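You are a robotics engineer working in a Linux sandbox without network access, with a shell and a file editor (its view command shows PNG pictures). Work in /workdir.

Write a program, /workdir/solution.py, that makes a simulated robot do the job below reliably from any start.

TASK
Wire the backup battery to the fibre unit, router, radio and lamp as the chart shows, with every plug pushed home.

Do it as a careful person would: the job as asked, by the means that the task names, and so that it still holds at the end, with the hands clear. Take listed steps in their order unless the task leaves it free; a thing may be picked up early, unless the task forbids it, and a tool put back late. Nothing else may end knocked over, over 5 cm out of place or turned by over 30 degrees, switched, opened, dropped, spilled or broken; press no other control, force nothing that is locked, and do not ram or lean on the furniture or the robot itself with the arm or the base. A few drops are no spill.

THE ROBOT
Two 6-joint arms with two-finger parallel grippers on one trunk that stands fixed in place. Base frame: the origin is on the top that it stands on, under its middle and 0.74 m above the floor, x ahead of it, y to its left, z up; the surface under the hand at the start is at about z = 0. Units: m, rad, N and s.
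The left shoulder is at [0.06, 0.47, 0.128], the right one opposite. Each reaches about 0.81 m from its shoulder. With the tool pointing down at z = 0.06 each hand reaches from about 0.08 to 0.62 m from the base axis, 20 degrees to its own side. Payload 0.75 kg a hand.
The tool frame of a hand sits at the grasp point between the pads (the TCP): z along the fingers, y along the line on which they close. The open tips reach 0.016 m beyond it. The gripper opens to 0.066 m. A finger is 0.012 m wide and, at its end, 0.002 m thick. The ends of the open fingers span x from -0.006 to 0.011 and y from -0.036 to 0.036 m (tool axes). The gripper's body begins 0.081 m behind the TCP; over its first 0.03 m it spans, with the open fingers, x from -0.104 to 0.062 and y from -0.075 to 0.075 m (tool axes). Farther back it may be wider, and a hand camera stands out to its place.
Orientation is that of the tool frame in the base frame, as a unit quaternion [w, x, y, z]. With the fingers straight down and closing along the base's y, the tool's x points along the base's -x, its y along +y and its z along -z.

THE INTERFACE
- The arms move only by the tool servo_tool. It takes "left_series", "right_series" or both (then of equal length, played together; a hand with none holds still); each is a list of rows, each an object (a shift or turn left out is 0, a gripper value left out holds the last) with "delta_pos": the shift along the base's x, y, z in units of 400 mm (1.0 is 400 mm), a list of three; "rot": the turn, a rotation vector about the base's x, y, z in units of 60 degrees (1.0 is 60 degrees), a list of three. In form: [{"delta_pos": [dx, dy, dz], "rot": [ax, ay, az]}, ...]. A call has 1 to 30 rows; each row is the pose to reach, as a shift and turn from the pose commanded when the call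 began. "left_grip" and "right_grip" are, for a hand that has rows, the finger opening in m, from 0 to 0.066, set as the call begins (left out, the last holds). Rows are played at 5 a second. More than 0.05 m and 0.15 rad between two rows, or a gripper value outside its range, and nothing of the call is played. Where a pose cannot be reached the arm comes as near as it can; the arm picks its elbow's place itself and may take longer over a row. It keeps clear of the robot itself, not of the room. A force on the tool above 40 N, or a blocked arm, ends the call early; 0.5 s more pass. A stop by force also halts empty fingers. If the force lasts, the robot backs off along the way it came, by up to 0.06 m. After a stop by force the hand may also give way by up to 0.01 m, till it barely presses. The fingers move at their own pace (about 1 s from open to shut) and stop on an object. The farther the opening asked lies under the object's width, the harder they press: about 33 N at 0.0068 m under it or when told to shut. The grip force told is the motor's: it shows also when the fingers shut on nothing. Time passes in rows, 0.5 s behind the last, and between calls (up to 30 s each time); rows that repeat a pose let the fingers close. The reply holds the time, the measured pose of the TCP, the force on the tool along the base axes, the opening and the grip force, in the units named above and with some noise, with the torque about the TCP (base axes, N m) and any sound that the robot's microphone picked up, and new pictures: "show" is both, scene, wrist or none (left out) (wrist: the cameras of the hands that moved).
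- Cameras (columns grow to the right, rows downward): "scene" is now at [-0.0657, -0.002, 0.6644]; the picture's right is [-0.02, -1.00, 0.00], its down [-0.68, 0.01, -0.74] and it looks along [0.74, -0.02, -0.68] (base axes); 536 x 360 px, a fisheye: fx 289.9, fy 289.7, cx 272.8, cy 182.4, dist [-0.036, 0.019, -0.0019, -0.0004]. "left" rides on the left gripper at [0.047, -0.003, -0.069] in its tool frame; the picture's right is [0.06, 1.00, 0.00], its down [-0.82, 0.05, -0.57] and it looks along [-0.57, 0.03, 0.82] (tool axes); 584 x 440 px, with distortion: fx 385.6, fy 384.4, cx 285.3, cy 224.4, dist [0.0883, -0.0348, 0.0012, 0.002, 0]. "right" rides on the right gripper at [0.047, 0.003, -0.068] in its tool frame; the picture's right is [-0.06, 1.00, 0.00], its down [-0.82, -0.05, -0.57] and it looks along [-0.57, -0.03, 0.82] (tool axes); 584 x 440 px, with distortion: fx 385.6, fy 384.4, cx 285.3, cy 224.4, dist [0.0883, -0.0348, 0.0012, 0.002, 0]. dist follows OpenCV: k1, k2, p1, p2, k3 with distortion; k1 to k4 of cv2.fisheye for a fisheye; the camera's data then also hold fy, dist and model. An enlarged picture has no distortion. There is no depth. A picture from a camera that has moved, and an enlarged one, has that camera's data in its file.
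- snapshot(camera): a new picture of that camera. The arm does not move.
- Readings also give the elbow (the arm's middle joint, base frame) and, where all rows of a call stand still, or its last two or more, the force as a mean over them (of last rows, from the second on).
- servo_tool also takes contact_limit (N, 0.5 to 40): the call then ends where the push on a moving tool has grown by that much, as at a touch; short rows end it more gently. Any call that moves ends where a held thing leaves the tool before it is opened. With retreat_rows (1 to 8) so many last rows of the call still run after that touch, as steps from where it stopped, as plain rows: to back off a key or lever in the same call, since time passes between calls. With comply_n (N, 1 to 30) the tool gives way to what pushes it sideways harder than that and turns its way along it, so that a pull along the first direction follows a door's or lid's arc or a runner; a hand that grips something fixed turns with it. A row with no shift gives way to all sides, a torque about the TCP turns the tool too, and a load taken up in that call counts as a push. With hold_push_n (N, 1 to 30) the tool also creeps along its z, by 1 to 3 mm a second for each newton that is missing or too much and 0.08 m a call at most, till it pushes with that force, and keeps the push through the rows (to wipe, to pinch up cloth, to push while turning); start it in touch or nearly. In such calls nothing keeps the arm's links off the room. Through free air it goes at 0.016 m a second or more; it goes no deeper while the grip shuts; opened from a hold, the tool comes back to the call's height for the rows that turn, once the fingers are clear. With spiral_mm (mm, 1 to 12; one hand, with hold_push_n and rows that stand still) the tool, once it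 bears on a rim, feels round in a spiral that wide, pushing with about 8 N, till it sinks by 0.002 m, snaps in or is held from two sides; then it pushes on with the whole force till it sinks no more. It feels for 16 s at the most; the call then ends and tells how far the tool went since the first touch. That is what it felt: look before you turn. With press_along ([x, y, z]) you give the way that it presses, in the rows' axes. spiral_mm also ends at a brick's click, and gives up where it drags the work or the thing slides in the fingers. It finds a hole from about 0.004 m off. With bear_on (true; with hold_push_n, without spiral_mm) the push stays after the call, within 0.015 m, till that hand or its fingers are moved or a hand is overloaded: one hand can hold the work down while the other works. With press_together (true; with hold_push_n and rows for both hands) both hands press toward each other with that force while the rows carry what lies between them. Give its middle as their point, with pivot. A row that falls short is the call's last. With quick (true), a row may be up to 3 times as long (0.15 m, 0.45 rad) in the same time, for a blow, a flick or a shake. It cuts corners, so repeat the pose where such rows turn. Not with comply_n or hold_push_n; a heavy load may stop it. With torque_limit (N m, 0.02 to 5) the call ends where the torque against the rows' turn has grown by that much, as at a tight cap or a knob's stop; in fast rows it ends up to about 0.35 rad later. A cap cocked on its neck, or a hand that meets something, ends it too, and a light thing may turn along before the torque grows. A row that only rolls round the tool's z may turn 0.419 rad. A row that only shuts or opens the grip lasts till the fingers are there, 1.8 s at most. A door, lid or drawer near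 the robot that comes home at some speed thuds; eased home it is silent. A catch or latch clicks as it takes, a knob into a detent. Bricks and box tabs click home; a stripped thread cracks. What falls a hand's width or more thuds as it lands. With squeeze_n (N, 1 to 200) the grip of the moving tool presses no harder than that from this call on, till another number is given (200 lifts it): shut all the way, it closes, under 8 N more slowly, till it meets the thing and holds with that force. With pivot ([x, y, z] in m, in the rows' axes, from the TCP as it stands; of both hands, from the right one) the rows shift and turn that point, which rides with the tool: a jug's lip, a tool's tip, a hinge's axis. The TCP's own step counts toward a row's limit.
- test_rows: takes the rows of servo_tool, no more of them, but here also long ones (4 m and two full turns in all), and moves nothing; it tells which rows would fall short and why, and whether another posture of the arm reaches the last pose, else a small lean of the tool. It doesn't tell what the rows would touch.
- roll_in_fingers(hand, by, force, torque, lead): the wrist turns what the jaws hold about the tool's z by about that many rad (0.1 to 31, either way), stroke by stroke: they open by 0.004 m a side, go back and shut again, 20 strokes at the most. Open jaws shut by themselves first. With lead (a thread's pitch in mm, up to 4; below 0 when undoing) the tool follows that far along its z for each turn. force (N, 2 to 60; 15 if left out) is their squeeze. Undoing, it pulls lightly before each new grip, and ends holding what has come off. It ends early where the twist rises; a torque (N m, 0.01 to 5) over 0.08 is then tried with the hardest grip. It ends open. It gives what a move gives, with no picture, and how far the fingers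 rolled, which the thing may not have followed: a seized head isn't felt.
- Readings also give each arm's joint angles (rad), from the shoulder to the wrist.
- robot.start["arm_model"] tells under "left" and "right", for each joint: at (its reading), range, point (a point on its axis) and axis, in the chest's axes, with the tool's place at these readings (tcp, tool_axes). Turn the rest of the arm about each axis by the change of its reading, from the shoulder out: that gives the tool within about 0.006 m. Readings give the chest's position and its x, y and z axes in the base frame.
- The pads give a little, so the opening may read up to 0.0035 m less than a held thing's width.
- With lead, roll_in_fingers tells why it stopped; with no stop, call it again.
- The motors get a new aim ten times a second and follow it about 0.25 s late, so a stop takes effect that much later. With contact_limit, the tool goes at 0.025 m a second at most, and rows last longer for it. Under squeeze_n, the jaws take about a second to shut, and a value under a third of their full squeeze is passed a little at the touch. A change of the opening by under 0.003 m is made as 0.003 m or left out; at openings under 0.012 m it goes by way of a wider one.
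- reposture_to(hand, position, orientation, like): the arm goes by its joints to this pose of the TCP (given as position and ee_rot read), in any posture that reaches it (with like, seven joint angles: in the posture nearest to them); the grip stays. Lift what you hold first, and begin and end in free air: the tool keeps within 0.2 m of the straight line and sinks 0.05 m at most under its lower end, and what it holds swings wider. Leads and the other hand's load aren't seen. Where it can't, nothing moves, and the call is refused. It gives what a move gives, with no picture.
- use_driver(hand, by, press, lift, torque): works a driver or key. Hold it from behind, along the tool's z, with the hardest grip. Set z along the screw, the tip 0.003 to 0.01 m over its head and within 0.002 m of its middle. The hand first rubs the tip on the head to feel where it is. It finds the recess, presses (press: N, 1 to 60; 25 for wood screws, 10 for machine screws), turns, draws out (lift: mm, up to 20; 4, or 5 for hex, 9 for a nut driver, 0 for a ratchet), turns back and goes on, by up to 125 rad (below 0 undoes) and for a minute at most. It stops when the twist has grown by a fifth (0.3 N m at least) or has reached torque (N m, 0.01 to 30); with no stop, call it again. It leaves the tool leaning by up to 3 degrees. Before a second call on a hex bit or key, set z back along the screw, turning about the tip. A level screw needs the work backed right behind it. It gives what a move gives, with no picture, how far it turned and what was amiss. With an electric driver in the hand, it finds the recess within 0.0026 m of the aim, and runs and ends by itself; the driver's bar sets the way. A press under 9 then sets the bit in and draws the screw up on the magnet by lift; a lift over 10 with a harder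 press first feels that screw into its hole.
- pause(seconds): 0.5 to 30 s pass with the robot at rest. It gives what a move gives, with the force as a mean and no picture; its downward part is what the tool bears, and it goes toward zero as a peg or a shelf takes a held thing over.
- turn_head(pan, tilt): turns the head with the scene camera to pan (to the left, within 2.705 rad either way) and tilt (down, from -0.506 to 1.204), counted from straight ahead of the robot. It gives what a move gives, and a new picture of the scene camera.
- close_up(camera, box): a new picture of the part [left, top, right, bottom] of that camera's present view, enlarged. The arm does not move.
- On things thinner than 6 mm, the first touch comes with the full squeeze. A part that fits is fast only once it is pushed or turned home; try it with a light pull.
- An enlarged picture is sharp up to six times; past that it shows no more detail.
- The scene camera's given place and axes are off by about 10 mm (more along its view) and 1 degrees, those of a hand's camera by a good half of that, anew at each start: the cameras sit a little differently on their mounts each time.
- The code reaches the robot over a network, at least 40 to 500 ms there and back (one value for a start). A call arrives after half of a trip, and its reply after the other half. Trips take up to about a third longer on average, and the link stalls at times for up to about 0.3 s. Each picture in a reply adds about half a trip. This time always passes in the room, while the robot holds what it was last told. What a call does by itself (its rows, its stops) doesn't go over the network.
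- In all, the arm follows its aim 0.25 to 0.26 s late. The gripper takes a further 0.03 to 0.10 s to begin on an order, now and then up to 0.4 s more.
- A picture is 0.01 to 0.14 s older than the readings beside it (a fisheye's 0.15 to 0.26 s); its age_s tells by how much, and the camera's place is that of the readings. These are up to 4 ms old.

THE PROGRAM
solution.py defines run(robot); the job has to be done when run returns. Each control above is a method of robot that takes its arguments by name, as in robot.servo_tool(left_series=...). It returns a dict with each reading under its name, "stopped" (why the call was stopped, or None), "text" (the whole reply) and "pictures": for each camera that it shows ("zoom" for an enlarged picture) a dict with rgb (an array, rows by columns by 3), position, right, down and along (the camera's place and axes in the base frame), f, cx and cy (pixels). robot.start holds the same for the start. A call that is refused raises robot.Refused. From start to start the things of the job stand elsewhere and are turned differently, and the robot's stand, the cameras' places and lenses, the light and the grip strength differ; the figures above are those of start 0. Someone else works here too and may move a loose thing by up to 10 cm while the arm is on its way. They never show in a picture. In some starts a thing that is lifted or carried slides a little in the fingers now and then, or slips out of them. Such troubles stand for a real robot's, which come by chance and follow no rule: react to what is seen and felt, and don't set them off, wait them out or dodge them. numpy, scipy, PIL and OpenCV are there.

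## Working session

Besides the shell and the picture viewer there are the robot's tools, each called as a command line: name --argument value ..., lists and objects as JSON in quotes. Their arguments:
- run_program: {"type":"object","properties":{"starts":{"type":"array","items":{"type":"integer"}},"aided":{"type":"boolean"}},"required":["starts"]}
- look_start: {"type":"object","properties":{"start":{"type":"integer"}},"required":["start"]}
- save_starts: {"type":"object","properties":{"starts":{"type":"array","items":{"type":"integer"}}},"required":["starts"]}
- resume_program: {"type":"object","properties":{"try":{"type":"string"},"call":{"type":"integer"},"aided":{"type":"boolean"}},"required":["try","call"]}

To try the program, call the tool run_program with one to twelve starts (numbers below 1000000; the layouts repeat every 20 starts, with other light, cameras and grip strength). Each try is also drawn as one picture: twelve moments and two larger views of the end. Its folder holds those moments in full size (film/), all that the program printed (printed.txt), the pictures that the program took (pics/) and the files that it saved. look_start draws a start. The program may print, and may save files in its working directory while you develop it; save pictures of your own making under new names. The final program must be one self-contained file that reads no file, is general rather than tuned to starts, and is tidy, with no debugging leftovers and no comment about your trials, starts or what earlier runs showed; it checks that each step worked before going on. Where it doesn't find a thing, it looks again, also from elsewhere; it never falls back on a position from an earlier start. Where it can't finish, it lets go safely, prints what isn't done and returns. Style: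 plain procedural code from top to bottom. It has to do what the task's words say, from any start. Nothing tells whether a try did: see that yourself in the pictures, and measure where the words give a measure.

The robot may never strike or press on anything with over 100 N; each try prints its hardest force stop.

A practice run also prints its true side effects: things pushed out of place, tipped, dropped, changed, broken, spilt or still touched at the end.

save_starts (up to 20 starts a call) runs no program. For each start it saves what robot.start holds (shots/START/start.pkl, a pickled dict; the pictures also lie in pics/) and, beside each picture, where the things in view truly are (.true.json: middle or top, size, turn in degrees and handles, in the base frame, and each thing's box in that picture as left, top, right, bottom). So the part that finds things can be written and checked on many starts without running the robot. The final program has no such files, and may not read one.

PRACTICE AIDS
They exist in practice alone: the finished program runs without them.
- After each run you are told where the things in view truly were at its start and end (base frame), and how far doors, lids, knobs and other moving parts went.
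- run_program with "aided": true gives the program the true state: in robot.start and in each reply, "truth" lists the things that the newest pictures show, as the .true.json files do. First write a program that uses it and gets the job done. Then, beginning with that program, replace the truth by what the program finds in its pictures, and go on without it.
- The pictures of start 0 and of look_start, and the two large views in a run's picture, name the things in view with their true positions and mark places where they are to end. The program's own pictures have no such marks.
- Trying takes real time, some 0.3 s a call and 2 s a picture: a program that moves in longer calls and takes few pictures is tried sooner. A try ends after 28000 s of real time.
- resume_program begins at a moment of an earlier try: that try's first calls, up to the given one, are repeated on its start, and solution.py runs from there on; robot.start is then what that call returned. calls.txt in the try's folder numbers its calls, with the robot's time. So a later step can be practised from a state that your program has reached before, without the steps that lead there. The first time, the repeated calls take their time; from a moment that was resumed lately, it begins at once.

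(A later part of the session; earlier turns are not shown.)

```bash
cd /workdir; sed -n 1,30p runs/032_start2/trace.txt | cut -c1-220; awk '$1>=211 && $1<=350' runs/032_start2/trace.txt | cut -c1-200
```

```text
15 34 board 0.4709 [0.315 -0.070 0.065] 0.9876 [0.3148 -0.069 0.066]
17 37  hole 0.8563
17 37 socket radio 0.9949 [0.3143 0.1298 0.052] [-2.371 2.344 1.726]
19 40  hole 0.8299
19 40 socket lamp 0.9899 [0.3149 0.2704 0.051] [-3.221 2.667 2.432]
24 52  hole 0.8566
24 52 socket USB B 0.9921 [0.3204 0.000 0.042] [-4.157 -0.7434 -2.622]
26 55  hole 0.8686
26 55 socket USB A 0.995 [0.3199 -0.050 0.042] [-4.051 -0.4975 -2.375]
28 57  hole 0.8713
28 57 socket 12 V 0.9903 [0.3197 -0.1006 0.044] [-3.868 0.2732 -2.321]
30 59  hole 0.8608
30 59 socket 9 V 0.9933 [0.3201 -0.1505 0.045] [-3.64 1.209 -2.269]
32 62  hole 0.8458
32 62 socket router 0.9861 [0.3173 -0.2793 0.046] [-3.208 2.161 -2.295]
34 64  hole 0.8639
34 64 socket fibre unit 0.9777 [0.3136 -0.4209 0.047] [-2.664 2.087 -2.063]
38 74 chart 0.7383 [[9 V yellow fibre unit] [12 V blue router] [USB A white radio] [USB B orange lamp]]
38 74 9 V yellow [[right 18 0] [right 14 0] [right 18 10] [right 11 0] [right 22 0] [right 14 10] [right 8 0] [right 18 20] [right 11 10] [right 22 10]]
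38 74 fibre unit yellow [[right 18 0] [right 14 0] [right 22 0] [right 18 -10] [right 11 0] [right 26 0] [right 14 -10] [right 22 -10] [right 18 -20] [right 8 0]]
38 74 12 V blue [[right 18 0] [right 18 10] [right 14 0] [right 18 20] [right 14 10] [right 11 0] [right 11 10] [right 8 0] [right 14 20] [right 22 10]]
38 74 router blue [[right 18 0] [right 14 0] [right 22 0] [right 18 10] [right 18 -10] [right 11 0] [right 14 10] [right 14 -10] [right 8 0] [right 26 0]]
38 74 USB A white [[right 11 0] [right 8 0] [right 14 0] [right 18 0] [right 22 0] [right 26 0] [right 30 0]]
38 74 radio white [[left 26 0] [left 30 0] [left 34 0]]
38 74 USB B orange [[left 8 0] [left 11 0]]
38 74 lamp orange [[left 18 0] [left 14 0] [left 22 0] [left 18 -10] [left 18 10] [left 14 -10] [left 14 10] [left 26 0] [left 22 -10] [left 22 10]]
41 82 look left 0.2254 []
43 85 look left 0.075 [[0.4635 0.1004 1.58]]
44 85 recognise orange round 1.478 0.9937 lead 0.8002 [0.4628 0.100 0.002] bearing 76.95 tilt [1.516 0.8266] 2
46 89 shift [0.4628 0.100 0.002] 76.95 to [0.5175 0.4254 0.006] 76.95 {'hand': 'left', 'facing': 0, 'pitch': 0, 'roll': 0}
211 381 look left 0.045 [[0.4245 0.041 1.588]]
212 381 recognise orange flat 1.563 0.9922 lead 0.9297 [0.4265 0.040 0.006] bearing 153.6 tilt [-3.268 -2.143] 2
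215 386 recognise orange flat 1.271 0.9747 lead 1.271 [0.4368 0.040 0.014] bearing 153.3 tilt [-7.693 1.143] 6
215 386 pick orange flat {'hand': 'left', 'facing': 180, 'pitch': 8, 'roll': -8, 'lean': 0, 'cost': np.float64(44.814852320214065)} [0.4368 0.040 0.014] 153.3 -0.005 0
217 388 recognise orange flat 1.223 0.99 lead 1.223 [0.4391 0.041 0.012] bearing 153.7 tilt [-4.167 -0.1589] 6
220 394  down [0.4352 0.3347 1.105] 0.025
223 398 held 0.9375 [-0.5574 -0.014 11.62] [-23.53 -0.1231 12.71] [-1.743 2.721 0.3145] 0.016
225 401 held 0.9423 [-0.5449 -0.018 11.55] [-23.52 -0.1715 12.63] [-1.707 2.697 0.4232] 0.016
227 403  hole 0.7689
227 403  sight 0.8358 miss [-32.89 8.548 -10.23] gap 56.62 [1.242 -2.469 1.943] at [312.7 9.543 48.88] [-1.456 -0.007 0.4867] F [10.6 -13.7 -2.4]
229 406  hole 0.8722
229 406  sight 0.9635 miss [-23.62 -3.807 2.095] gap 29.52 [0.092 3.239 -0.1425] at [315 9.46 49.98] [-1.612 3.149 1.145] F [14.4 -15.9 1.4]
230 406 held 0.9359 [-0.5483 0.007 11.6] [-23.52 -0.079 12.78] [-1.769 2.933 0.2613] 0.016
232 409  sight 0.9219 miss [-4.56 5.424 0.7461] gap 12.8 [-0.014 0.1197 -0.8362] at [315 9.817 49.49] [-1.609 3.155 1.147] F [-9.1 13.6 -2]
234 412  sight 0.9287 miss [-2.635 2.175 -3.434] gap 15.34 [-0.7227 -0.6518 -0.4472] at [315 9.512 48.88] [-1.609 3.149 1.146] F [-5.1 3.7 0.6]
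236 414  sight 0.9554 miss [-7.237 0.008 -0.8842] gap 17.1 [0.2462 0.1124 0.005] at [315 9.394 49.73] [-1.611 3.155 1.145] F [10.8 -17.5 -1.1]
238 416  sight 0.9202 miss [-4.078 -0.2225 0.5109] gap 12.56 [0.2412 0.1103 0.025] at [315 9.677 49.77] [-1.612 3.166 1.144] F [12 -17.4 -0.7]
240 419 held 0.9362 [-0.5396 -0.008 11.56] [-23.51 -0.1111 12.74] [-1.311 2.945 0.2907] 0.016
241 419  sight 0.8837 miss [-0.6793 -1.196 0.6044] gap 9.049 [-0.2379 0.3023 0.1254] at [314.9 9.643 49.18] [-1.61 3.173 1.144] F [8 -9.8 -3.8]
241 419 drive 5 0.010 False slid 0.011
243 421 held 0.9329 [-0.5496 -0.007 11.59] [-23.52 -0.1175 12.76] [-1.217 2.898 0.3072] 0.016
244 421  sight 0.9155 miss [0.2168 -1.149 1.698] gap 7.322 [-0.8929 -0.385 -0.046] at [314.9 9.863 49.6] [-1.609 3.176 1.145] F [-1.7 12.2 -0.3]
244 421 drive 5 1.51 False slid -0.001
246 422 held 0.9328 [-0.5386 -0.004 11.57] [-23.51 -0.1083 12.74] [-1.226 2.901 0.2899] 0.016
247 422  sight 0.9183 miss [0.066 -0.478 1.481] gap 7.642 [-0.7777 -0.3182 -0.041] at [314.9 10.01 49.4] [-1.606 3.178 1.148] F [4.5 3.6 4.8]
247 422 drive 5 3.01 False slid 0.011
249 424 held 0.9447 [-0.5426 -0.005 11.58] [-23.51 -0.1085 12.76] [-1.165 2.931 0.2889] 0.016
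250 424  sight 0.938 miss [-0.3013 0.7245 -1.17] gap 10.43 [-0.5172 -0.068 -0.052] at [314.9 9.92 49.32] [-1.601 3.19 1.149] F [7.4 -2.3 5.9]
250 424 drive 5 4.51 False slid 0.007
252 426 held 0.9366 [-0.5658 -0.002 11.62] [-23.54 -0.1047 12.72] [-1.101 2.748 0.2816] 0.016
253 426  sight 0.9111 miss [0.3952 -4.951 2.64] gap 6.352 [-1.512 -0.5822 -0.046] at [314.9 9.737 49.62] [-1.603 3.195 1.147] F [15.5 -18.7 -3.1]
253 426 drive 5 6.01 False slid -0.018
257 432 held 0.9305 [-0.5251 -0.014 11.52] [-23.49 -0.1137 12.7] [-1.182 2.936 0.2782] 0.016
259 434  hole 0.8677
259 434  sight 0.9814 miss [-24.92 -1.363 -2.289] gap 36.83 [-0.5085 -0.1252 0.2546] at [315.5 9.56 51.12] [-1.751 2.914 0.9056] F [13.7 -18 -0.6]
261 436  hole 0.8671
261 436  sight 0.9617 miss [-18.22 -0.7642 0.6602] gap 26.37 [0.084 0.4057 -0.1206] at [315.1 9.427 50.52] [-1.652 3.102 1.036] F [12.8 -16.7 -1.4]
262 436 held 0.9211 [-0.6774 0.008 11.86] [-23.66 -0.084 12.78] [-1.102 2.282 0.2491] 0.016
264 438  sight 0.9301 miss [-13.42 0.1416 1.066] gap 21.35 [-0.066 -0.2609 -0.079] at [315.4 9.48 50.39] [-1.651 3.117 1.036] F [12.4 -18 -1.1]
266 440  sight 0.9418 miss [-12.11 0.1768 0.1722] gap 20.97 [0.039 -0.1739 -0.057] at [315.4 9.332 50.18] [-1.65 3.13 1.037] F [12.1 -18.3 -0.5]
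268 442  sight 0.8379 miss [-6.657 0.7331 0.8187] gap 14.79 [-0.1692 0.3007 0.069] at [315.4 9.649 50.12] [-1.652 3.139 1.036] F [11.9 -17.7 -1.2]
270 444  sight 0.8401 miss [-2.672 -0.3349 0.9674] gap 10.74 [0.1711 0.1036 0.097] at [315.3 9.567 49.47] [-1.655 3.145 1.035] F [11.8 -16.7 -0.9]
272 446 held 0.9429 [-0.542 -0.002 11.58] [-23.51 -0.081 12.78] [-0.8866 2.976 0.2186] 0.016
273 446  sight 0.7224 miss [-0.998 -0.6373 0.090] gap 9.688 [0.2184 0.9928 0.3927] at [315.4 9.649 49.78] [-1.661 3.152 1.03] F [13.1 -18.2 -0.4]
273 446 drive 5 0.010 False slid 0.1464
275 448 held 0.9399 [-0.5396 -0.006 11.58] [-23.51 -0.087 12.77] [-0.7973 2.96 0.2227] 0.016
276 448  sight 0.6756 miss [0.043 -1.812 0.6613] gap 8.279 [-0.474 0.3406 0.168] at [315.4 9.603 50.06] [-1.658 3.155 1.033] F [-3.3 15 -1.9]
276 448 drive 5 1.51 False slid 0.1488
278 450 held 0.9394 [-0.5292 -0.007 11.57] [-23.5 -0.084 12.76] [-0.7525 2.975 0.2107] 0.016
279 450  sight 0.6963 miss [0.1542 -1.686 0.717] gap 8.139 [-0.5187 0.2302 0.2108] at [315.4 9.612 50.05] [-1.656 3.16 1.035] F [0.2 9.5 0.4]
279 450 drive 5 3.01 False slid 0.1598
281 452 held 0.9364 [-0.5288 -0.008 11.55] [-23.5 -0.085 12.73] [-0.7492 2.94 0.2092] 0.016
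282 452  sight 0.6707 miss [0.2719 -1.23 0.6417] gap 8.115 [-0.428 0.117 0.1147] at [315.4 9.694 50.17] [-1.651 3.161 1.04] F [-0.1 14.2 1.2]
282 452 drive 5 4.51 False slid 0.1608
284 454 held 0.9447 [-0.5192 -0.005 11.55] [-23.49 -0.076 12.77] [-0.8244 3.056 0.1996] 0.016
285 454  sight 0.8078 miss [-0.1996 2.492 -0.4591] gap 9.509 [0.3281 0.4965 0.2008] at [315.3 10.06 49.95] [-1.648 3.168 1.039] F [11.2 -1.7 3.7]
285 454 drive 5 6.01 False slid 0.1706
289 460 held 0.9333 [-0.5147 -0.014 11.5] [-23.48 -0.089 12.72] [-0.8539 3.017 0.2097] 0.016
291 462  hole 0.8658
291 462  sight 0.9819 miss [-20.99 0.7677 -1.047] gap 31.3 [0.2186 -0.1744 -0.1677] at [315.6 9.068 50.64] [-1.771 2.892 1.04] F [11.6 -15.5 -0.7]
293 463  hole 0.8697
293 463  sight 0.9615 miss [-20.08 0.7349 0.4726] gap 28.39 [-0.1382 0.5889 0.3271] at [315.1 9.425 50.52] [-1.659 3.104 0.9868] F [8.4 -12.2 -2.4]
294 463 held 0.9364 [-0.5883 0.025 11.66] [-23.56 -0.005 12.76] [-0.7446 2.752 0.091] 0.016
296 466  sight 0.6736 miss [-12.83 -0.3817 0.2955] gap 21.59 [0.3314 -0.298 -0.2116] at [316.6 9.111 51.76] [-1.661 3.11 0.9872] F [12.1 -17.3 -0.7]
298 467  sight 0.7484 miss [-11.72 -0.8583 0.2731] gap 20.45 [0.000 -0.080 -0.1325] at [316.5 9.385 51.05] [-1.662 3.12 0.9872] F [13 -18.7 -1.2]
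300 469  sight 0.651 miss [-7.014 -0.035 -0.2373] gap 16.28 [-0.061 -0.1099 -0.031] at [316.6 9.37 51.29] [-1.664 3.122 0.987] F [12.1 -17 -0.8]
302 471  sight 0.574 miss [-3 -0.5995 0.4608] gap 11.58 [-0.048 -0.092 -0.014] at [316.5 9.339 50.99] [-1.661 3.123 0.9916] F [12.3 -17.6 -1.2]
304 474 held 0.9375 [-0.5455 -0.003 11.57] [-23.51 -0.065 12.77] [-0.5166 2.986 0.1695] 0.016
305 474  sight 0.6425 miss [0.8403 -0.1699 0.7851] gap 7.378 [-0.3572 0.3251 0.1421] at [316.5 9.997 50.95] [-1.649 3.124 1] F [9.9 -12.6 -2.5]
305 474 drive 5 0.010 False slid 0.047
307 475 held 0.9396 [-0.5292 -0.010 11.56] [-23.5 -0.080 12.76] [-0.4076 2.99 0.1857] 0.016
308 475  sight 0.5776 miss [0.93 -0.9647 -0.8835] gap 8.856 [-0.4264 0.1443 0.2827] at [316.5 10.09 50.63] [-1.638 3.125 1.007] F [3.8 3.9 1.3]
308 475 drive 5 1.51 False slid 0.064
310 477 held 0.9385 [-0.5389 -0.009 11.58] [-23.51 -0.080 12.77] [-0.4464 2.963 0.1884] 0.016
311 477  sight 0.5912 miss [1.08 -1.213 -0.8064] gap 8.683 [-0.4775 -0.069 0.3137] at [316.5 10.05 50.72] [-1.628 3.126 1.014] F [0.2 9.1 -4.3]
311 477 drive 5 3.01 False slid 0.053
313 479 held 0.9243 [-0.5427 -0.005 11.59] [-23.51 -0.067 12.76] [-0.4658 2.912 0.166] 0.016
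314 479  sight 0.8496 miss [1.604 0.5721 2.154] gap 5.515 [-0.2947 -0.091 0.1666] at [316.5 10.08 51.28] [-1.62 3.126 1.02] F [3.9 4.1 -0.9]
314 479 drive 5 4.51 False slid 0.049
316 481 held 0.9443 [-0.5327 -0.008 11.55] [-23.5 -0.074 12.73] [-0.4002 2.932 0.1751] 0.016
317 481  sight 0.6866 miss [1.474 -3.797 -2.884] gap 10.42 [-0.727 -0.4521 0.2966] at [316.5 9.582 50.64] [-1.621 3.13 1.02] F [15.4 -15.3 1.3]
317 481 drive 5 6.01 False slid 0.061
321 487 held 0.9354 [-0.5147 -0.010 11.5] [-23.48 -0.075 12.7] [-0.5485 2.997 0.1749] 0.016
323 489  hole 0.8677
323 489  sight 0.9814 miss [-23 -0.3762 -1.178] gap 33.54 [-0.1029 -0.296 0.1211] at [315.4 9.35 50.92] [-1.763 2.956 0.9505] F [13.9 -18.3 -0.3]
325 491  hole 0.8677
325 491  sight 0.9615 miss [-17.81 -0.085 0.4669] gap 26.31 [-0.086 -0.1271 -0.1615] at [315.1 9.289 50.44] [-1.73 3.11 0.9555] F [12.3 -18.2 -0.5]
326 491 held 0.9269 [-0.7142 -0.001 11.94] [-23.7 -0.088 12.75] [-0.2997 2.031 0.2213] 0.016
328 493  sight 0.8575 miss [-13.31 0.8911 0.6363] gap 21.54 [0.049 0.4008 0.4201] at [315.8 9.381 50.44] [-1.73 3.121 0.9569] F [12.4 -17.9 -1.5]
330 494  sight 0.7664 miss [-11.45 1.175 0.8985] gap 19.47 [-0.005 0.2287 0.1246] at [315.8 9.425 50.64] [-1.734 3.131 0.9543] F [6.6 -10.2 -2.9]
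332 497  sight 0.7391 miss [-6.909 -0.1707 0.4993] gap 15.47 [0.050 -0.2071 -0.3362] at [315.8 9.552 50.62] [-1.737 3.138 0.9514] F [11.9 -17.2 -1.9]
334 498  sight 0.7025 miss [-2.534 -0.6218 1.272] gap 10.37 [-0.024 -0.072 0.169] at [315.8 9.549 49.97] [-1.74 3.143 0.9485] F [11.7 -16.6 -0.9]
336 501 held 0.9442 [-0.5485 -0.005 11.58] [-23.52 -0.070 12.76] [-0.2592 2.943 0.1679] 0.016
337 501  sight 0.6463 miss [-0.8925 -0.7282 1.007] gap 8.734 [0.1205 1.139 0.4669] at [315.7 9.717 50] [-1.742 3.147 0.9458] F [12.3 -16.4 -1.7]
337 501 drive 5 0.010 False slid 0.1783
339 503 held 0.9386 [-0.5275 -0.010 11.56] [-23.5 -0.073 12.78] [-0.3107 3.025 0.1647] 0.016
340 503  sight 0.634 miss [-0.2098 -0.7736 1.37] gap 7.8 [-0.000 0.8387 0.385] at [315.8 9.848 50.24] [-1.733 3.147 0.9533] F [-0.1 8.1 1.7]
340 503 drive 5 1.51 False slid 0.1998
342 505 held 0.9344 [-0.5353 -0.009 11.57] [-23.5 -0.072 12.78] [-0.2459 3.02 0.1635] 0.016
343 505  sight 0.6363 miss [-0.1007 -0.293 1.193] gap 7.845 [0.061 0.8357 0.3754] at [315.8 9.811 50.3] [-1.723 3.147 0.9617] F [1.1 6.4 4.2]
343 505 drive 5 3.01 False slid 0.1918
345 506 held 0.9411 [-0.5498 -0.005 11.61] [-23.52 -0.065 12.78] [-0.2278 2.921 0.1549] 0.016
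346 506  sight 0.725 miss [-0.1053 -1.998 -3.115] gap 11.99 [-0.072 0.3798 0.4963] at [315.7 9.91 50] [-1.723 3.15 0.9622] F [9.6 -5.2 7.1]
346 506 drive 5 4.51 False slid 0.1759
348 510 SETBACK the orange plug does not find the hole of the USB B
```

```bash
cd /workdir; awk '$1>=884 && $1<=1160' runs/032_start2/trace.txt | cut -c1-190
```

```text
884 1420 look left 0.1298 [[0.4195 0.1378 1.574] [0.6315 -0.033 1.557] [0.6205 0.2918 1.542] [0.6285 0.1078 1.408] [0.6265 0.2438 1.407] [0.6295 0.064 1.403]]
885 1420 recognise white small 1.576 0.9917 lead 0.3682 [0.4204 0.1391 0.004] bearing -129 tilt [4.059 14.07] 2
888 1426 recognise white small 1.176 0.9844 lead 1.176 [0.4393 0.1365 0.020] bearing -128.7 tilt [5.098 13.43] 6
888 1426 pick white small {'hand': 'left', 'facing': 180, 'pitch': 26, 'roll': 0, 'lean': 0, 'cost': np.float64(34.956754256528754)} [0.4393 0.1365 0.020] -128.7 -0.005 0
890 1428 recognise white small 1.161 0.9894 lead 1.161 [0.4403 0.1371 0.019] bearing -128.7 tilt [5.443 13.71] 6
893 1434  down [0.7935 -0.4837 0.1104] 0.032
896 1438 held 0.9642 [0.2468 0.075 15.2] [-18.28 0.159 23.97] [-13.29 25.24 2.746] 0.017
898 1441 held 0.9677 [0.2883 0.095 15.16] [-18.22 0.2547 23.97] [-13.21 25.41 2.525] 0.017
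900 1443  hole 0.8727
900 1443  sight 0.9903 miss [-30 -0.7261 -3.996] gap 46.97 [-0.4062 -1.061 0.9085] at [316 130.4 53.48] [-3.036 1.481 1.147] F [15.4 -13.6 -2.3]
902 1445  hole 0.8712
902 1445  sight 0.9822 miss [-26.14 1.244 0.5334] gap 31.31 [0.2479 0.5729 -0.2438] at [315.3 130.2 53.06] [-3.066 2.052 1.345] F [13.4 -11.5 -1.3]
903 1445 held 0.953 [0.2146 0.1028 15.29] [-18.32 0.2795 24.05] [-13.25 25.23 2.464] 0.017
905 1447  sight 0.9732 miss [-17.82 0.5284 0.7658] gap 22.77 [-0.1451 -0.034 0.059] at [315.3 130.2 52.87] [-3.062 2.055 1.348] F [13.6 -12.1 -0.9]
907 1450  sight 0.9363 miss [-10.95 -0.6345 0.4943] gap 16.52 [0.13 -0.082 0.073] at [315.3 130.2 52.76] [-3.06 2.057 1.349] F [13.1 -11.9 -2.6]
909 1452  sight 0.9451 miss [-7.739 -0.4761 1.416] gap 11.64 [0.1126 -0.028 0.1324] at [315.2 130.3 52.39] [-3.055 2.058 1.351] F [12.6 -11.8 -1.8]
911 1454  sight 0.9142 miss [-2.666 -0.032 0.6531] gap 8.013 [0.1193 -0.035 0.026] at [315.2 130.3 52.05] [-3.052 2.06 1.353] F [13.2 -12.1 -2.4]
913 1456 held 0.946 [0.8275 -0.1391 16.56] [-18.08 -0.063 24.47] [3.331 22.7 -0.8863] 0.016
914 1456  sight 0.9054 miss [0.5948 -1.008 -0.2367] gap 7.318 [-16.56 -2.354 0.4018] at [315.2 130.3 51.7] [-3.048 2.061 1.355] F [12.3 -10.8 -3.1]
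914 1456 drive 5 0.010 False slid 0.017
916 1458 held 0.9544 [0.9027 -0.1382 16.48] [-17.92 -0.068 24.59] [3.006 23.31 -0.8226] 0.016
917 1458  sight 0.8652 miss [1.718 -1.326 -0.371] gap 6.399 [-16.76 -2.232 0.1395] at [315.2 130.5 52.09] [-3.042 2.062 1.357] F [-1.6 7.3 -0.8]
917 1458 drive 5 1.51 False slid 0.1182
919 1460 held 0.9568 [0.8878 -0.1469 16.54] [-17.94 -0.091 24.65] [3.011 23.29 -0.7818] 0.016
920 1460  sight 0.8663 miss [1.862 -1.329 -0.4303] gap 6.369 [-16.7 -2.254 -0.021] at [315.2 130.4 52.21] [-3.036 2.063 1.36] F [-1.9 9.4 -2.5]
920 1460 drive 5 3.01 False slid 0.078
922 1462 held 0.9586 [0.9045 -0.1407 16.55] [-17.89 -0.1006 24.72] [2.758 23.5 -0.6893] 0.016
923 1462  sight 0.9167 miss [2.206 -0.8197 -0.3656] gap 5.92 [-16.51 -2.258 -0.026] at [315.2 130.6 51.92] [-3.031 2.064 1.362] F [1.7 6.7 -2]
923 1462 drive 5 4.51 False slid 0.090
925 1464 held 0.9549 [0.9093 -0.1633 16.57] [-17.89 -0.151 24.75] [2.77 23.5 -0.6118] 0.016
926 1464  sight 0.9129 miss [2.328 -0.7572 -0.3783] gap 5.834 [-16.39 -2.33 -0.2445] at [315.2 130.6 51.94] [-3.025 2.064 1.364] F [4.3 5.4 -1.3]
926 1464 drive 5 6.01 False slid 0.083
930 1470 held 0.9444 [0.9364 -0.1462 16.53] [-17.86 -0.1718 24.71] [2.686 23.54 -0.4861] 0.016
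932 1472  hole 0.871
932 1472  sight 0.9881 miss [-29.95 -2.902 -1.834] gap 40.42 [-0.041 -0.2883 0.1295] at [316.9 128.6 54.84] [-3.022 1.472 1.287] F [12 -9.5 -2.3]
934 1474  hole 0.8736
934 1474  sight 0.9653 miss [-26.19 0.4259 0.5403] gap 31.6 [0.038 0.036 0.029] at [316.6 128.6 54.44] [-3.058 1.675 1.43] F [10.9 -9.2 -3.3]
935 1474 held 0.9417 [0.9379 -0.1564 16.53] [-17.86 -0.1977 24.71] [2.775 23.5 -0.4587] 0.016
937 1476  sight 0.8644 miss [-18.2 0.2348 0.2664] gap 24.21 [-0.041 -0.050 -0.025] at [315.5 128.4 53.6] [-3.054 1.664 1.432] F [12.4 -8.8 -3.1]
939 1479  sight 0.8997 miss [-10.8 0.3096 1.193] gap 15.22 [-0.096 0.023 0.031] at [315.5 128.5 53.02] [-3.043 1.662 1.436] F [10.4 -8.3 -2.2]
941 1481  sight 0.9169 miss [-6.354 0.047 -0.025] gap 12.88 [-0.092 0.049 -0.031] at [315.5 128.7 52.8] [-3.032 1.661 1.441] F [11.1 -8.8 -3.4]
943 1483  sight 0.9298 miss [-2.755 -0.2319 0.4888] gap 8.448 [-0.041 0.061 -0.035] at [315.5 128.8 52.69] [-3.022 1.663 1.445] F [11.4 -9 -2]
945 1485 held 0.9519 [0.9003 -0.1416 16.59] [-17.91 -0.211 24.74] [2.524 23.43 -0.3238] 0.016
946 1485  sight 0.8912 miss [-0.012 -0.7228 0.2248] gap 6.084 [0.3625 0.2902 0.4027] at [315.5 128.8 52.56] [-3.01 1.666 1.45] F [11.7 -9.8 -3.4]
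946 1485 drive 5 0.010 False slid -0.059
948 1487 held 0.9473 [0.9551 -0.137 16.57] [-17.81 -0.2003 24.82] [2.269 23.72 -0.2944] 0.016
949 1487  sight 0.9202 miss [0.8747 -0.9952 0.2571] gap 5.199 [0.3364 0.085 0.026] at [315.5 128.7 52.63] [-2.999 1.667 1.456] F [5 2.3 2]
949 1487 drive 5 1.51 False slid -0.000
951 1489 held 0.9461 [0.9681 -0.1518 16.54] [-17.8 -0.2202 24.79] [2.277 23.73 -0.2816] 0.016
952 1489  sight 0.9066 miss [0.9586 -1.01 0.2125] gap 5.186 [0.342 0.081 -0.008] at [315.5 128.7 52.69] [-2.989 1.668 1.462] F [-2.4 9.3 1.1]
952 1489 drive 5 3.01 False slid 0.024
954 1490 held 0.9464 [0.9513 -0.1623 16.58] [-17.82 -0.2466 24.81] [2.265 23.68 -0.2323] 0.016
955 1490  sight 0.9259 miss [1.091 -0.8665 0.2093] gap 5.072 [0.3787 0.031 -0.072] at [315.5 128.7 52.67] [-2.979 1.669 1.467] F [0.9 8.2 3.7]
955 1490 drive 5 4.51 False slid -0.006
957 1492 held 0.9532 [0.9564 -0.1636 16.57] [-17.81 -0.2553 24.81] [2.26 23.71 -0.2107] 0.016
958 1492  sight 0.9577 miss [1.416 -0.4193 0.1575] gap 4.848 [0.4474 -0.044 -0.055] at [315.5 129.1 52.84] [-2.965 1.67 1.473] F [0.4 9.8 2.7]
958 1492 drive 5 6.01 False slid 0.001
962 1498 held 0.9555 [0.9573 -0.1412 16.57] [-17.8 -0.2472 24.83] [2.155 23.77 -0.1486] 0.016
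964 1500  hole 0.873
964 1500  sight 0.987 miss [-29.91 -0.3711 -0.936] gap 38.3 [-0.025 0.1611 -0.009] at [316.4 128.7 54.74] [-3.016 1.651 1.363] F [9.1 -7.3 -2.3]
966 1502  hole 0.867
966 1502  sight 0.9636 miss [-21.85 1.17 0.7075] gap 27.02 [0.2946 -0.1717 0.1293] at [316.4 128.8 54.4] [-2.977 1.834 1.28] F [11.9 -9.1 -1.5]
967 1502 held 0.9464 [0.9792 -0.1562 16.51] [-17.79 -0.2825 24.76] [2.159 23.74 -0.091] 0.016
969 1504  sight 0.8286 miss [-15.52 1.074 1.393] gap 19.45 [-0.051 0.2143 0.028] at [314.8 128.6 53.07] [-2.975 1.829 1.281] F [12.1 -10 -2.1]
971 1506  sight 0.7538 miss [-11.74 -0.3169 -0.4355] gap 18.93 [-0.1359 0.2855 0.2296] at [314.8 128.5 52.81] [-2.969 1.827 1.283] F [11.8 -9.9 -2.4]
973 1508  sight 0.8159 miss [-6.892 -0.8008 -0.1428] gap 13.71 [0.1735 -0.2397 -0.1631] at [314.8 128.6 52.92] [-2.959 1.825 1.286] F [12.3 -9.1 -1.8]
975 1511  sight 0.8616 miss [-4.199 -0.8012 0.7415] gap 9.499 [0.1833 -0.1309 -0.2221] at [314.8 128.3 52.4] [-2.948 1.826 1.291] F [11 -9.3 -1.6]
977 1513 held 0.954 [0.9657 -0.1361 16.63] [-17.77 -0.2615 24.95] [1.907 23.96 -0.044] 0.016
978 1513  sight 0.8743 miss [-1.141 -0.9216 0.7423] gap 6.352 [0.5208 0.3992 0.2934] at [314.7 128.5 52] [-2.935 1.827 1.297] F [12.8 -9.3 -2]
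978 1513 drive 5 0.010 False slid -0.062
980 1515 held 0.9489 [0.9742 -0.1433 16.62] [-17.76 -0.2663 24.95] [1.918 23.99 -0.054] 0.016
981 1515  sight 0.8795 miss [0.3055 -1.026 0.6468] gap 5.123 [0.2003 0.2178 0.097] at [314.7 128.8 52.23] [-2.924 1.828 1.303] F [-2 6.8 0.8]
981 1515 drive 5 1.51 False slid -0.051
983 1517 held 0.9517 [0.9994 -0.1597 16.56] [-17.72 -0.2938 24.91] [1.881 24.03 -0.014] 0.016
984 1517  sight 0.8932 miss [0.3116 -1.008 0.622] gap 5.183 [0.1555 0.079 -0.018] at [314.7 128.8 52.36] [-2.913 1.828 1.309] F [0.9 7.6 3.2]
984 1517 drive 5 3.01 False slid -0.004
986 1519 held 0.9483 [0.9913 -0.165 16.58] [-17.74 -0.3163 24.9] [1.912 23.96 0.030] 0.016
987 1519  sight 0.9139 miss [0.3302 -0.9283 0.6462] gap 5.144 [0.126 -0.005 -0.100] at [314.7 128.8 52.24] [-2.902 1.829 1.314] F [1.2 8 4.8]
987 1519 drive 5 4.51 False slid -0.019
989 1521 held 0.9508 [0.9763 -0.1706 16.59] [-17.77 -0.3397 24.89] [1.9 23.9 0.084] 0.016
990 1521  sight 0.9663 miss [0.706 -0.2397 0.5356] gap 5.006 [0.2969 -0.2311 -0.058] at [314.7 129 52.51] [-2.889 1.829 1.32] F [0.8 9.8 7]
990 1521 drive 5 6.01 False slid -0.036
994 1526 held 0.9491 [0.9957 -0.1398 16.52] [-17.75 -0.3175 24.81] [1.783 23.87 0.1344] 0.016
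996 1528  hole 0.8743
996 1528  sight 0.9878 miss [-29.95 -0.9965 -0.8645] gap 38.37 [-0.2903 -0.2791 -0.2042] at [316.4 128.7 54.66] [-2.997 1.485 1.101] F [11.9 -9.7 -2.5]
998 1530  hole 0.8704
998 1530  sight 0.967 miss [-23.05 1.137 0.6413] gap 28.28 [0.113 0.051 -0.1926] at [316.6 128.6 54.48] [-3.035 1.775 1.32] F [12.8 -9.8 -1.9]
999 1530 held 0.953 [0.9875 -0.1386 16.53] [-17.75 -0.3114 24.84] [1.739 23.92 0.1291] 0.016
1001 1533  sight 0.7928 miss [-16.2 -0.5028 0.9712] gap 20.9 [0.009 0.043 0.3568] at [315.1 128.3 53.32] [-3.034 1.764 1.319] F [11.7 -9.3 -1.3]
1003 1535  sight 0.8422 miss [-11.62 -0.2655 0.9142] gap 16.48 [0.064 0.078 0.087] at [315.1 128.6 52.9] [-3.026 1.762 1.322] F [11.5 -9 -1.5]
1005 1537  sight 0.928 miss [-6.732 0.4103 -0.3337] gap 13.79 [-0.006 0.046 -0.1983] at [315 128.9 52.76] [-3.017 1.76 1.326] F [11.4 -9.7 -1.9]
1007 1539  sight 0.8913 miss [-2.066 -0.7419 0.2778] gap 8.073 [-0.056 0.1475 -0.2444] at [315 128.7 52.52] [-3.004 1.762 1.331] F [10.7 -9.8 -1.9]
1009 1541 held 0.9513 [0.9577 -0.1347 16.6] [-17.8 -0.3124 24.87] [1.637 23.8 0.1661] 0.016
1010 1541  sight 0.8521 miss [-0.4916 -1.112 0.4531] gap 6.206 [0.1371 0.2614 0.336] at [315 128.8 52.41] [-2.993 1.764 1.336] F [12.6 -9.7 -4.1]
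1010 1541 drive 5 0.010 False slid -0.054
1012 1543 held 0.9485 [0.9699 -0.141 16.58] [-17.78 -0.3111 24.86] [1.623 23.84 0.1467] 0.016
1013 1543  sight 0.8499 miss [0.2857 -1.231 0.5154] gap 5.409 [0.1103 -0.047 0.1845] at [315 128.6 52.39] [-2.983 1.764 1.342] F [-2 7.6 1.4]
1013 1543 drive 5 1.51 False slid -0.034
1015 1545 held 0.9508 [0.977 -0.1436 16.56] [-17.77 -0.3103 24.85] [1.586 23.84 0.1449] 0.016
1016 1545  sight 0.8588 miss [0.2956 -1.185 0.5191] gap 5.413 [0.093 -0.129 0.1312] at [315 128.6 52.33] [-2.972 1.765 1.347] F [-1.4 9.1 3.1]
1016 1545 drive 5 3.01 False slid -0.023
1018 1547 held 0.949 [0.9764 -0.1521 16.56] [-17.78 -0.3294 24.84] [1.619 23.83 0.1684] 0.016
1019 1547  sight 0.8989 miss [0.5336 -0.9577 0.5105] gap 5.228 [0.011 -0.2782 0.3456] at [315 128.7 52.39] [-2.961 1.765 1.353] F [0.5 8.5 3.4]
1019 1547 drive 5 4.51 False slid -0.023
1021 1548 held 0.9561 [0.923 -0.1754 16.47] [-17.92 -0.4599 24.55] [1.389 23.22 0.5319] 0.016
1022 1548  sight 0.9528 miss [1.074 0.63 0.3261] gap 5.151 [0.5409 -0.9217 -0.4979] at [315 128.9 52.2] [-2.95 1.766 1.358] F [6.9 4.4 9.7]
1022 1548 drive 5 6.01 False slid -0.034
1024 1552 SETBACK the white plug does not find the hole of the radio
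1027 1560 == connect radio 1560
1029 1564 look left 0.1298 [[0.6315 -0.033 1.6] [0.4045 0.1238 1.555] [0.6245 0.2418 1.418] [0.6295 0.058 1.405] [0.6285 0.1078 1.395] [0.6305 0.024 1.381]]
1030 1564 recognise white small 1.609 0.9915 lead 0.3808 [0.4059 0.1261 0.005] bearing -124.3 tilt [3.375 9.386] 2
1032 1567 shift [0.4059 0.1261 0.005] -124.3 to [0.4125 0.099 0.005] 166.1 {'hand': 'left', 'facing': 0, 'pitch': 0, 'roll': 0}
1036 1576 recognise white small 1.546 0.9245 lead 1.546 [0.4163 0.1248 0.010] bearing -123.5 tilt [4.15 10.49] 3
1036 1576 pick white small {'hand': 'left', 'facing': 0, 'pitch': 0, 'roll': 0} [0.4163 0.1248 0.010] -123.5 -0.008 0
1038 1578 recognise white small 1.539 0.9182 lead 1.539 [0.4187 0.1259 0.013] bearing -122.7 tilt [12.6 3.454] 1
1041 1584  down [-0.6092 -0.1057 -0.4608] 0.022
1048 1599 == connect radio 1599
1051 1606 look left 0.099 [[0.3925 0.1006 1.597] [0.6225 0.2636 1.594] [0.6315 -0.064 1.547] [0.6265 0.2316 1.417] [0.6295 0.048 1.403] [0.6285 0.095 1.393]]
1052 1606 recognise white small 1.337 0.9877 lead 0.1475 [0.3938 0.1019 0.007] bearing -131.3 tilt [4.356 13.53] 14
1055 1613 recognise white small 1.204 0.9851 lead 1.204 [0.4116 0.100 0.020] bearing -131.1 tilt [5.048 14.08] 6
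1055 1613 pick white small {'hand': 'left', 'facing': 180, 'pitch': 26, 'roll': 0, 'lean': 0, 'cost': np.float64(34.956754256528754)} [0.4116 0.100 0.020] -131.1 -0.005 0
1057 1616 recognise white small 1.144 0.9858 lead 1.144 [0.4126 0.101 0.020] bearing -131 tilt [5.273 14.24] 6
1060 1621  down [-0.077 -0.1711 0.3341] 0.033
1063 1625 held 0.9625 [0.9413 0.204 15.42] [-17.55 0.4203 24.27] [-13.86 25.53 2.526] 0.017
1065 1628 held 0.9533 [1.582 -0.1134 16.91] [-17.24 0.1357 25.03] [2.78 23.31 -1.29] 0.016
1067 1630  hole 0.8725
1067 1630  sight 0.9859 miss [-32.19 -1.131 -0.9043] gap 41.05 [-0.2956 -1.219 0.7718] at [316.7 128.6 54.92] [-3.038 1.419 1.248] F [13.1 -10.3 -1.8]
1069 1632  hole 0.8733
1069 1632  sight 0.9636 miss [-26.73 -0.1511 1.179] gap 30.89 [-0.1898 0.2334 -0.098] at [316.3 128.6 54.52] [-3.027 1.792 1.504] F [12.6 -9.9 -2.5]
1070 1632 held 0.9404 [1.557 -0.1076 16.96] [-17.29 0.1078 25.02] [2.794 23.15 -1.192] 0.016
1072 1635  sight 0.9632 miss [-17.3 0.5283 0.7862] gap 22.35 [0.2289 0.084 -0.1697] at [316.3 128.6 54.01] [-3.02 1.797 1.508] F [12.2 -9 -2.5]
1074 1637  sight 0.951 miss [-11.36 0.2714 0.427] gap 17.07 [0.2618 0.1804 -0.209] at [316.3 128.8 53.45] [-3.011 1.798 1.512] F [11.4 -9.7 -1.9]
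1076 1639  sight 0.9476 miss [-7.758 -0.002 0.6765] gap 13.09 [0.2347 0.1867 -0.2347] at [316.3 128.7 53.29] [-3.003 1.798 1.515] F [11.4 -7.3 -2]
1078 1642  sight 0.9288 miss [-2.144 0.5322 0.5889] gap 7.694 [-0.1166 0.1133 0.3458] at [316.3 128.9 53.21] [-2.995 1.8 1.518] F [11.2 -8.7 -2]
1080 1644 held 0.9416 [1.646 -0.1356 16.95] [-17.1 -0.064 25.25] [2.52 23.87 -0.7387] 0.016
1081 1644  sight 0.9218 miss [0.2822 -0.4303 -0.1543] gap 6.195 [0.266 0.9951 0.008] at [316.3 129.1 53.05] [-2.985 1.803 1.522] F [8.2 -8.1 -4.6]
1081 1644 drive 5 0.010 False slid 0.084
1083 1646 held 0.9483 [1.67 -0.115 17] [-17.04 -0.066 25.38] [2.324 24.11 -0.6388] 0.016
1084 1646  sight 0.9649 miss [1.533 -0.7598 -0.031] gap 4.748 [0.6419 1.031 -0.1433] at [316.3 129.1 52.96] [-2.977 1.804 1.527] F [18.4 -9.2 -5]
1084 1646 drive 8 0.010 False slid 0.086
1086 1648 held 0.9506 [1.712 -0.1185 17.01] [-16.95 -0.086 25.49] [2.063 24.42 -0.5404] 0.016
1087 1648  sight 0.9646 miss [1.508 -0.7488 -0.063] gap 4.748 [0.8392 1.314 -0.1427] at [316.3 129 52.96] [-2.967 1.804 1.532] F [0.3 4.5 0.6]
1087 1648 drive 8 1.51 False slid 0.12
1089 1649 held 0.9506 [1.709 -0.1345 17.02] [-16.96 -0.1118 25.5] [2.022 24.43 -0.503] 0.016
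1090 1649  sight 0.96 miss [1.595 -0.7494 -0.1052] gap 4.794 [0.7559 1.046 -0.2857] at [316.3 128.9 53.02] [-2.957 1.805 1.538] F [2.1 4.9 -0.6]
1090 1649 drive 8 3.01 False slid 0.1155
1092 1651 held 0.947 [1.711 -0.1389 17.01] [-16.95 -0.1262 25.48] [2 24.42 -0.4696] 0.016
1093 1651  sight 0.9707 miss [1.62 -0.7343 -0.085] gap 4.767 [0.7186 0.9381 -0.3732] at [316.3 129 53.05] [-2.95 1.806 1.542] F [0.3 7.6 0.1]
1093 1651 drive 8 4.51 False slid 0.1217
1095 1653 held 0.9528 [1.71 -0.1481 17.02] [-16.95 -0.1573 25.51] [2.006 24.46 -0.4083] 0.016
1096 1653  sight 0.9796 miss [1.858 -0.5353 -0.1438] gap 4.63 [0.7532 0.892 -0.2853] at [316.3 129 53.2] [-2.941 1.806 1.547] F [-2.7 11.6 -1.9]
1096 1653 drive 8 6.01 True slid 0.1142
1098 1655 held 0.942 [1.737 -0.1006 16.99] [-16.92 -0.1157 25.48] [1.9 24.47 -0.3686] 0.016
1099 1655  sight 0.9693 miss [3.372 -0.5566 -0.2983] gap 3.312 [0.9462 1.025 0.26] at [316.3 129 53.39] [-2.931 1.806 1.553] F [24 -13.1 -5.1]
1099 1655 drive 11 6.01 True slid 0.1525
1101 1657 held 0.9536 [2.117 0.019 17.01] [-16.15 0.1234 26.32] [0.2345 26.99 -0.3599] 0.016
1102 1657  sight 0.9676 miss [3.728 -0.472 -0.4309] gap 2.453 [2.7 3.792 0.794] at [316.3 129.2 53.25] [-2.922 1.806 1.558] F [32.6 -16.3 -3.7]
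1102 1657 drive 14 6.01 True slid 0.4911
1103 1658 press stopped 17 stopped in row 5 (left hand): the force on the tool passed its limit a
1104 1658 held 0.9563 [2.599 0.017 17.02] [-15.28 0.1953 27.05] [-0.1701 29.29 -0.4759] 0.016
1105 1658  sight 0.8202 miss [3.255 2.282 -0.2335] gap 2.084 [3.102 6.046 1.559] at [316.2 131.2 52.64] [-2.915 1.807 1.562] F [3.4 -4.2 2.1]
1105 1658 drive 17 6.01 True slid 0.9304
1108 1664 == connect radio 1664
1110 1666 inspect radio {'hand': 'left', 'facing': 180, 'pitch': 18, 'roll': 0, 'lean': 0, 'cost': np.float64(31.558241420918154)} 0.9574 [6.058 0.1843 -1.507] [0.087 6.036 1.641]
1111 1666  sight 0.69 miss [6.058 -0.3477 -2.627] gap 2.161 [0.088 6.037 1.639] at [316.4 128.2 55.66] [-3.026 1.793 1.506] F [-6.4 4.4 -0.9]
1120 1684 behind 0.016 [1.14 -0.050 -1.242]
1120 1684 SETBACK the fingers missed the collar of the white plug
1123 1689 == connect radio 1689
1125 1691 inspect radio {'hand': 'left', 'facing': 180, 'pitch': 18, 'roll': 0, 'lean': 0, 'cost': np.float64(31.558241420918154)} 0.9571 [5.633 0.1038 -1.585] [-0.003 4.175 -0.088]
1126 1691  sight 0.6991 miss [5.633 -0.2157 -2.164] gap 2.546 [-0.000 4.175 -0.090] at [316.3 128.3 55.11] [-3.025 1.793 1.506] F [10.9 -10.5 -1]
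1132 1704 behind 0.006 [-0.2271 0.6299 0.7734]
1132 1704  behind 8 [2.531 -0.5847 3.705] [6.5 -6.6 0.1]
1133 1706   aside [2.309 -1.361 0.63] [5.8 -1.2 4.2]
1134 1708  behind 12 [3.074 -3.112 1.616] [14.1 -3.8 1.2]
1135 1709   aside [2.8 -2.846 1.488] [-3.3 8.1 2.3]
1136 1711  behind 15 [2.986 -3.267 1.228] [26.1 -11.4 -0.6]
1137 1712   aside [2.84 -2.354 1.018] [-5.5 9.7 0.4]
1138 1714  behind 18 [6.443 -4.1 0.026] [28.3 -9.2 0.2]
1139 1716   aside [6.115 -3.482 -0.075] [0.2 4.5 0.6]
1140 1717 press stopped 18 stopped in row 5 (left hand): the force on the tool passed its limit a
1140 1717  behind end [6.599 -2.37 0.5224] [6.7 -6 1.5]
1141 1719 SETBACK the left arm stopped: stopped in row 5 (left hand): the held thing left the tool; the commanded pose is now the measured one
1144 1724 == connect radio 1724
1146 1726 inspect radio {'hand': 'left', 'facing': 180, 'pitch': 18, 'roll': 0, 'lean': 0, 'cost': np.float64(31.558241420918154)} 0.9692 [8.977 -0.050 -1.073] [-0.056 -6.854 0.9357]
1147 1726  sight 0.6842 miss [8.977 -0.2422 -1.619] gap 1.064 [-0.053 -6.854 0.9332] at [316.3 128.5 55.07] [-3.025 1.793 1.506] F [10.9 -11.5 -0.3]
1153 1738 behind 0.006 [-0.8338 -0.2178 1.212]
1153 1738  behind 8 [6.755 -0.5607 -5.205] [9.4 -8.3 0.1]
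1154 1739   aside [6.945 -1.11 -0.1163] [1.7 2.1 -9.7]
1155 1741  behind 12 [7.102 -1.411 0.064] [13.2 -5.3 -8]
1156 1743  behind 15 [7.277 -1.464 -0.095] [31.5 -16.2 -3.9]
1157 1744  behind 18 [7.387 -1.65 0.3183] [33 -16.3 -5.6]
1158 1746 press stopped 18 stopped in row 5 (left hand): the force on the tool passed its limit a
1158 1746  behind end [6.976 -0.9961 -0.3079] [6.5 -6.5 0.3]
```

```bash
cd /workdir; grep -l spiral dev/*.py src_0*/* 2>/dev/null; grep -l "hold_push" dev/*.py; grep -a -h "spiral" runs/*/calls.txt | cut -c1-260 | head -20; ls runs | tr '\n' ' '; cat dev/sv.py
```

```text
dev/e6.py
dev/e6.py
002_start1 003_start0 004_start0 004_start1 004_start2 005_start0 006_start0 007_start0 008_start0 009_start0 010_start0 011_start0 012_start0 013_start0 014_start0 015_start0 016_start0 017_start0 017_start3 017_start5 018_start0 019_start0 019_start1 019_start2 019_start3 019_start4 019_start5 019_start6 019_start7 019_start8 019_start9 020_start0 021_start0 022_start0 023_start0 024_start0 025_start0 026_start0 027_start0 028_start0 029_start0 030_start0 031_start0 031_start1 031_start2 032_start0 032_start2 exec(open('/workdir/dev/off.py').read())
np.set_printoptions(precision=1,suppress=True,linewidth=220)
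S=np.loadtxt(glob.glob('/workdir/runs/%s*/servo.txt'%sys.argv[1])[0]); a,b=int(sys.argv[2]),int(sys.argv[3])
for r in S[(S[:,0]>=a)&(S[:,0]<=b)]:
    h='left' if r[1]>0 else 'right'; aim,q,F,way,trim=r[3:9],r[9:15],r[15:18],r[21:27],r[27:33]
    want=aim-SAG-FRICTION*way-trim
    p,ax,_=forward(h,q); pw=forward(h,want)[0]
    print(int(r[0]),h[0],int(r[2]),'p',p*1000,'want',pw*1000,'short',(want-q)*1000,'way',way.astype(int),'trim',trim*1000,'F',F,'reach %.3f'%np.linalg.norm(wrist_offset(h,p,ax)))
```

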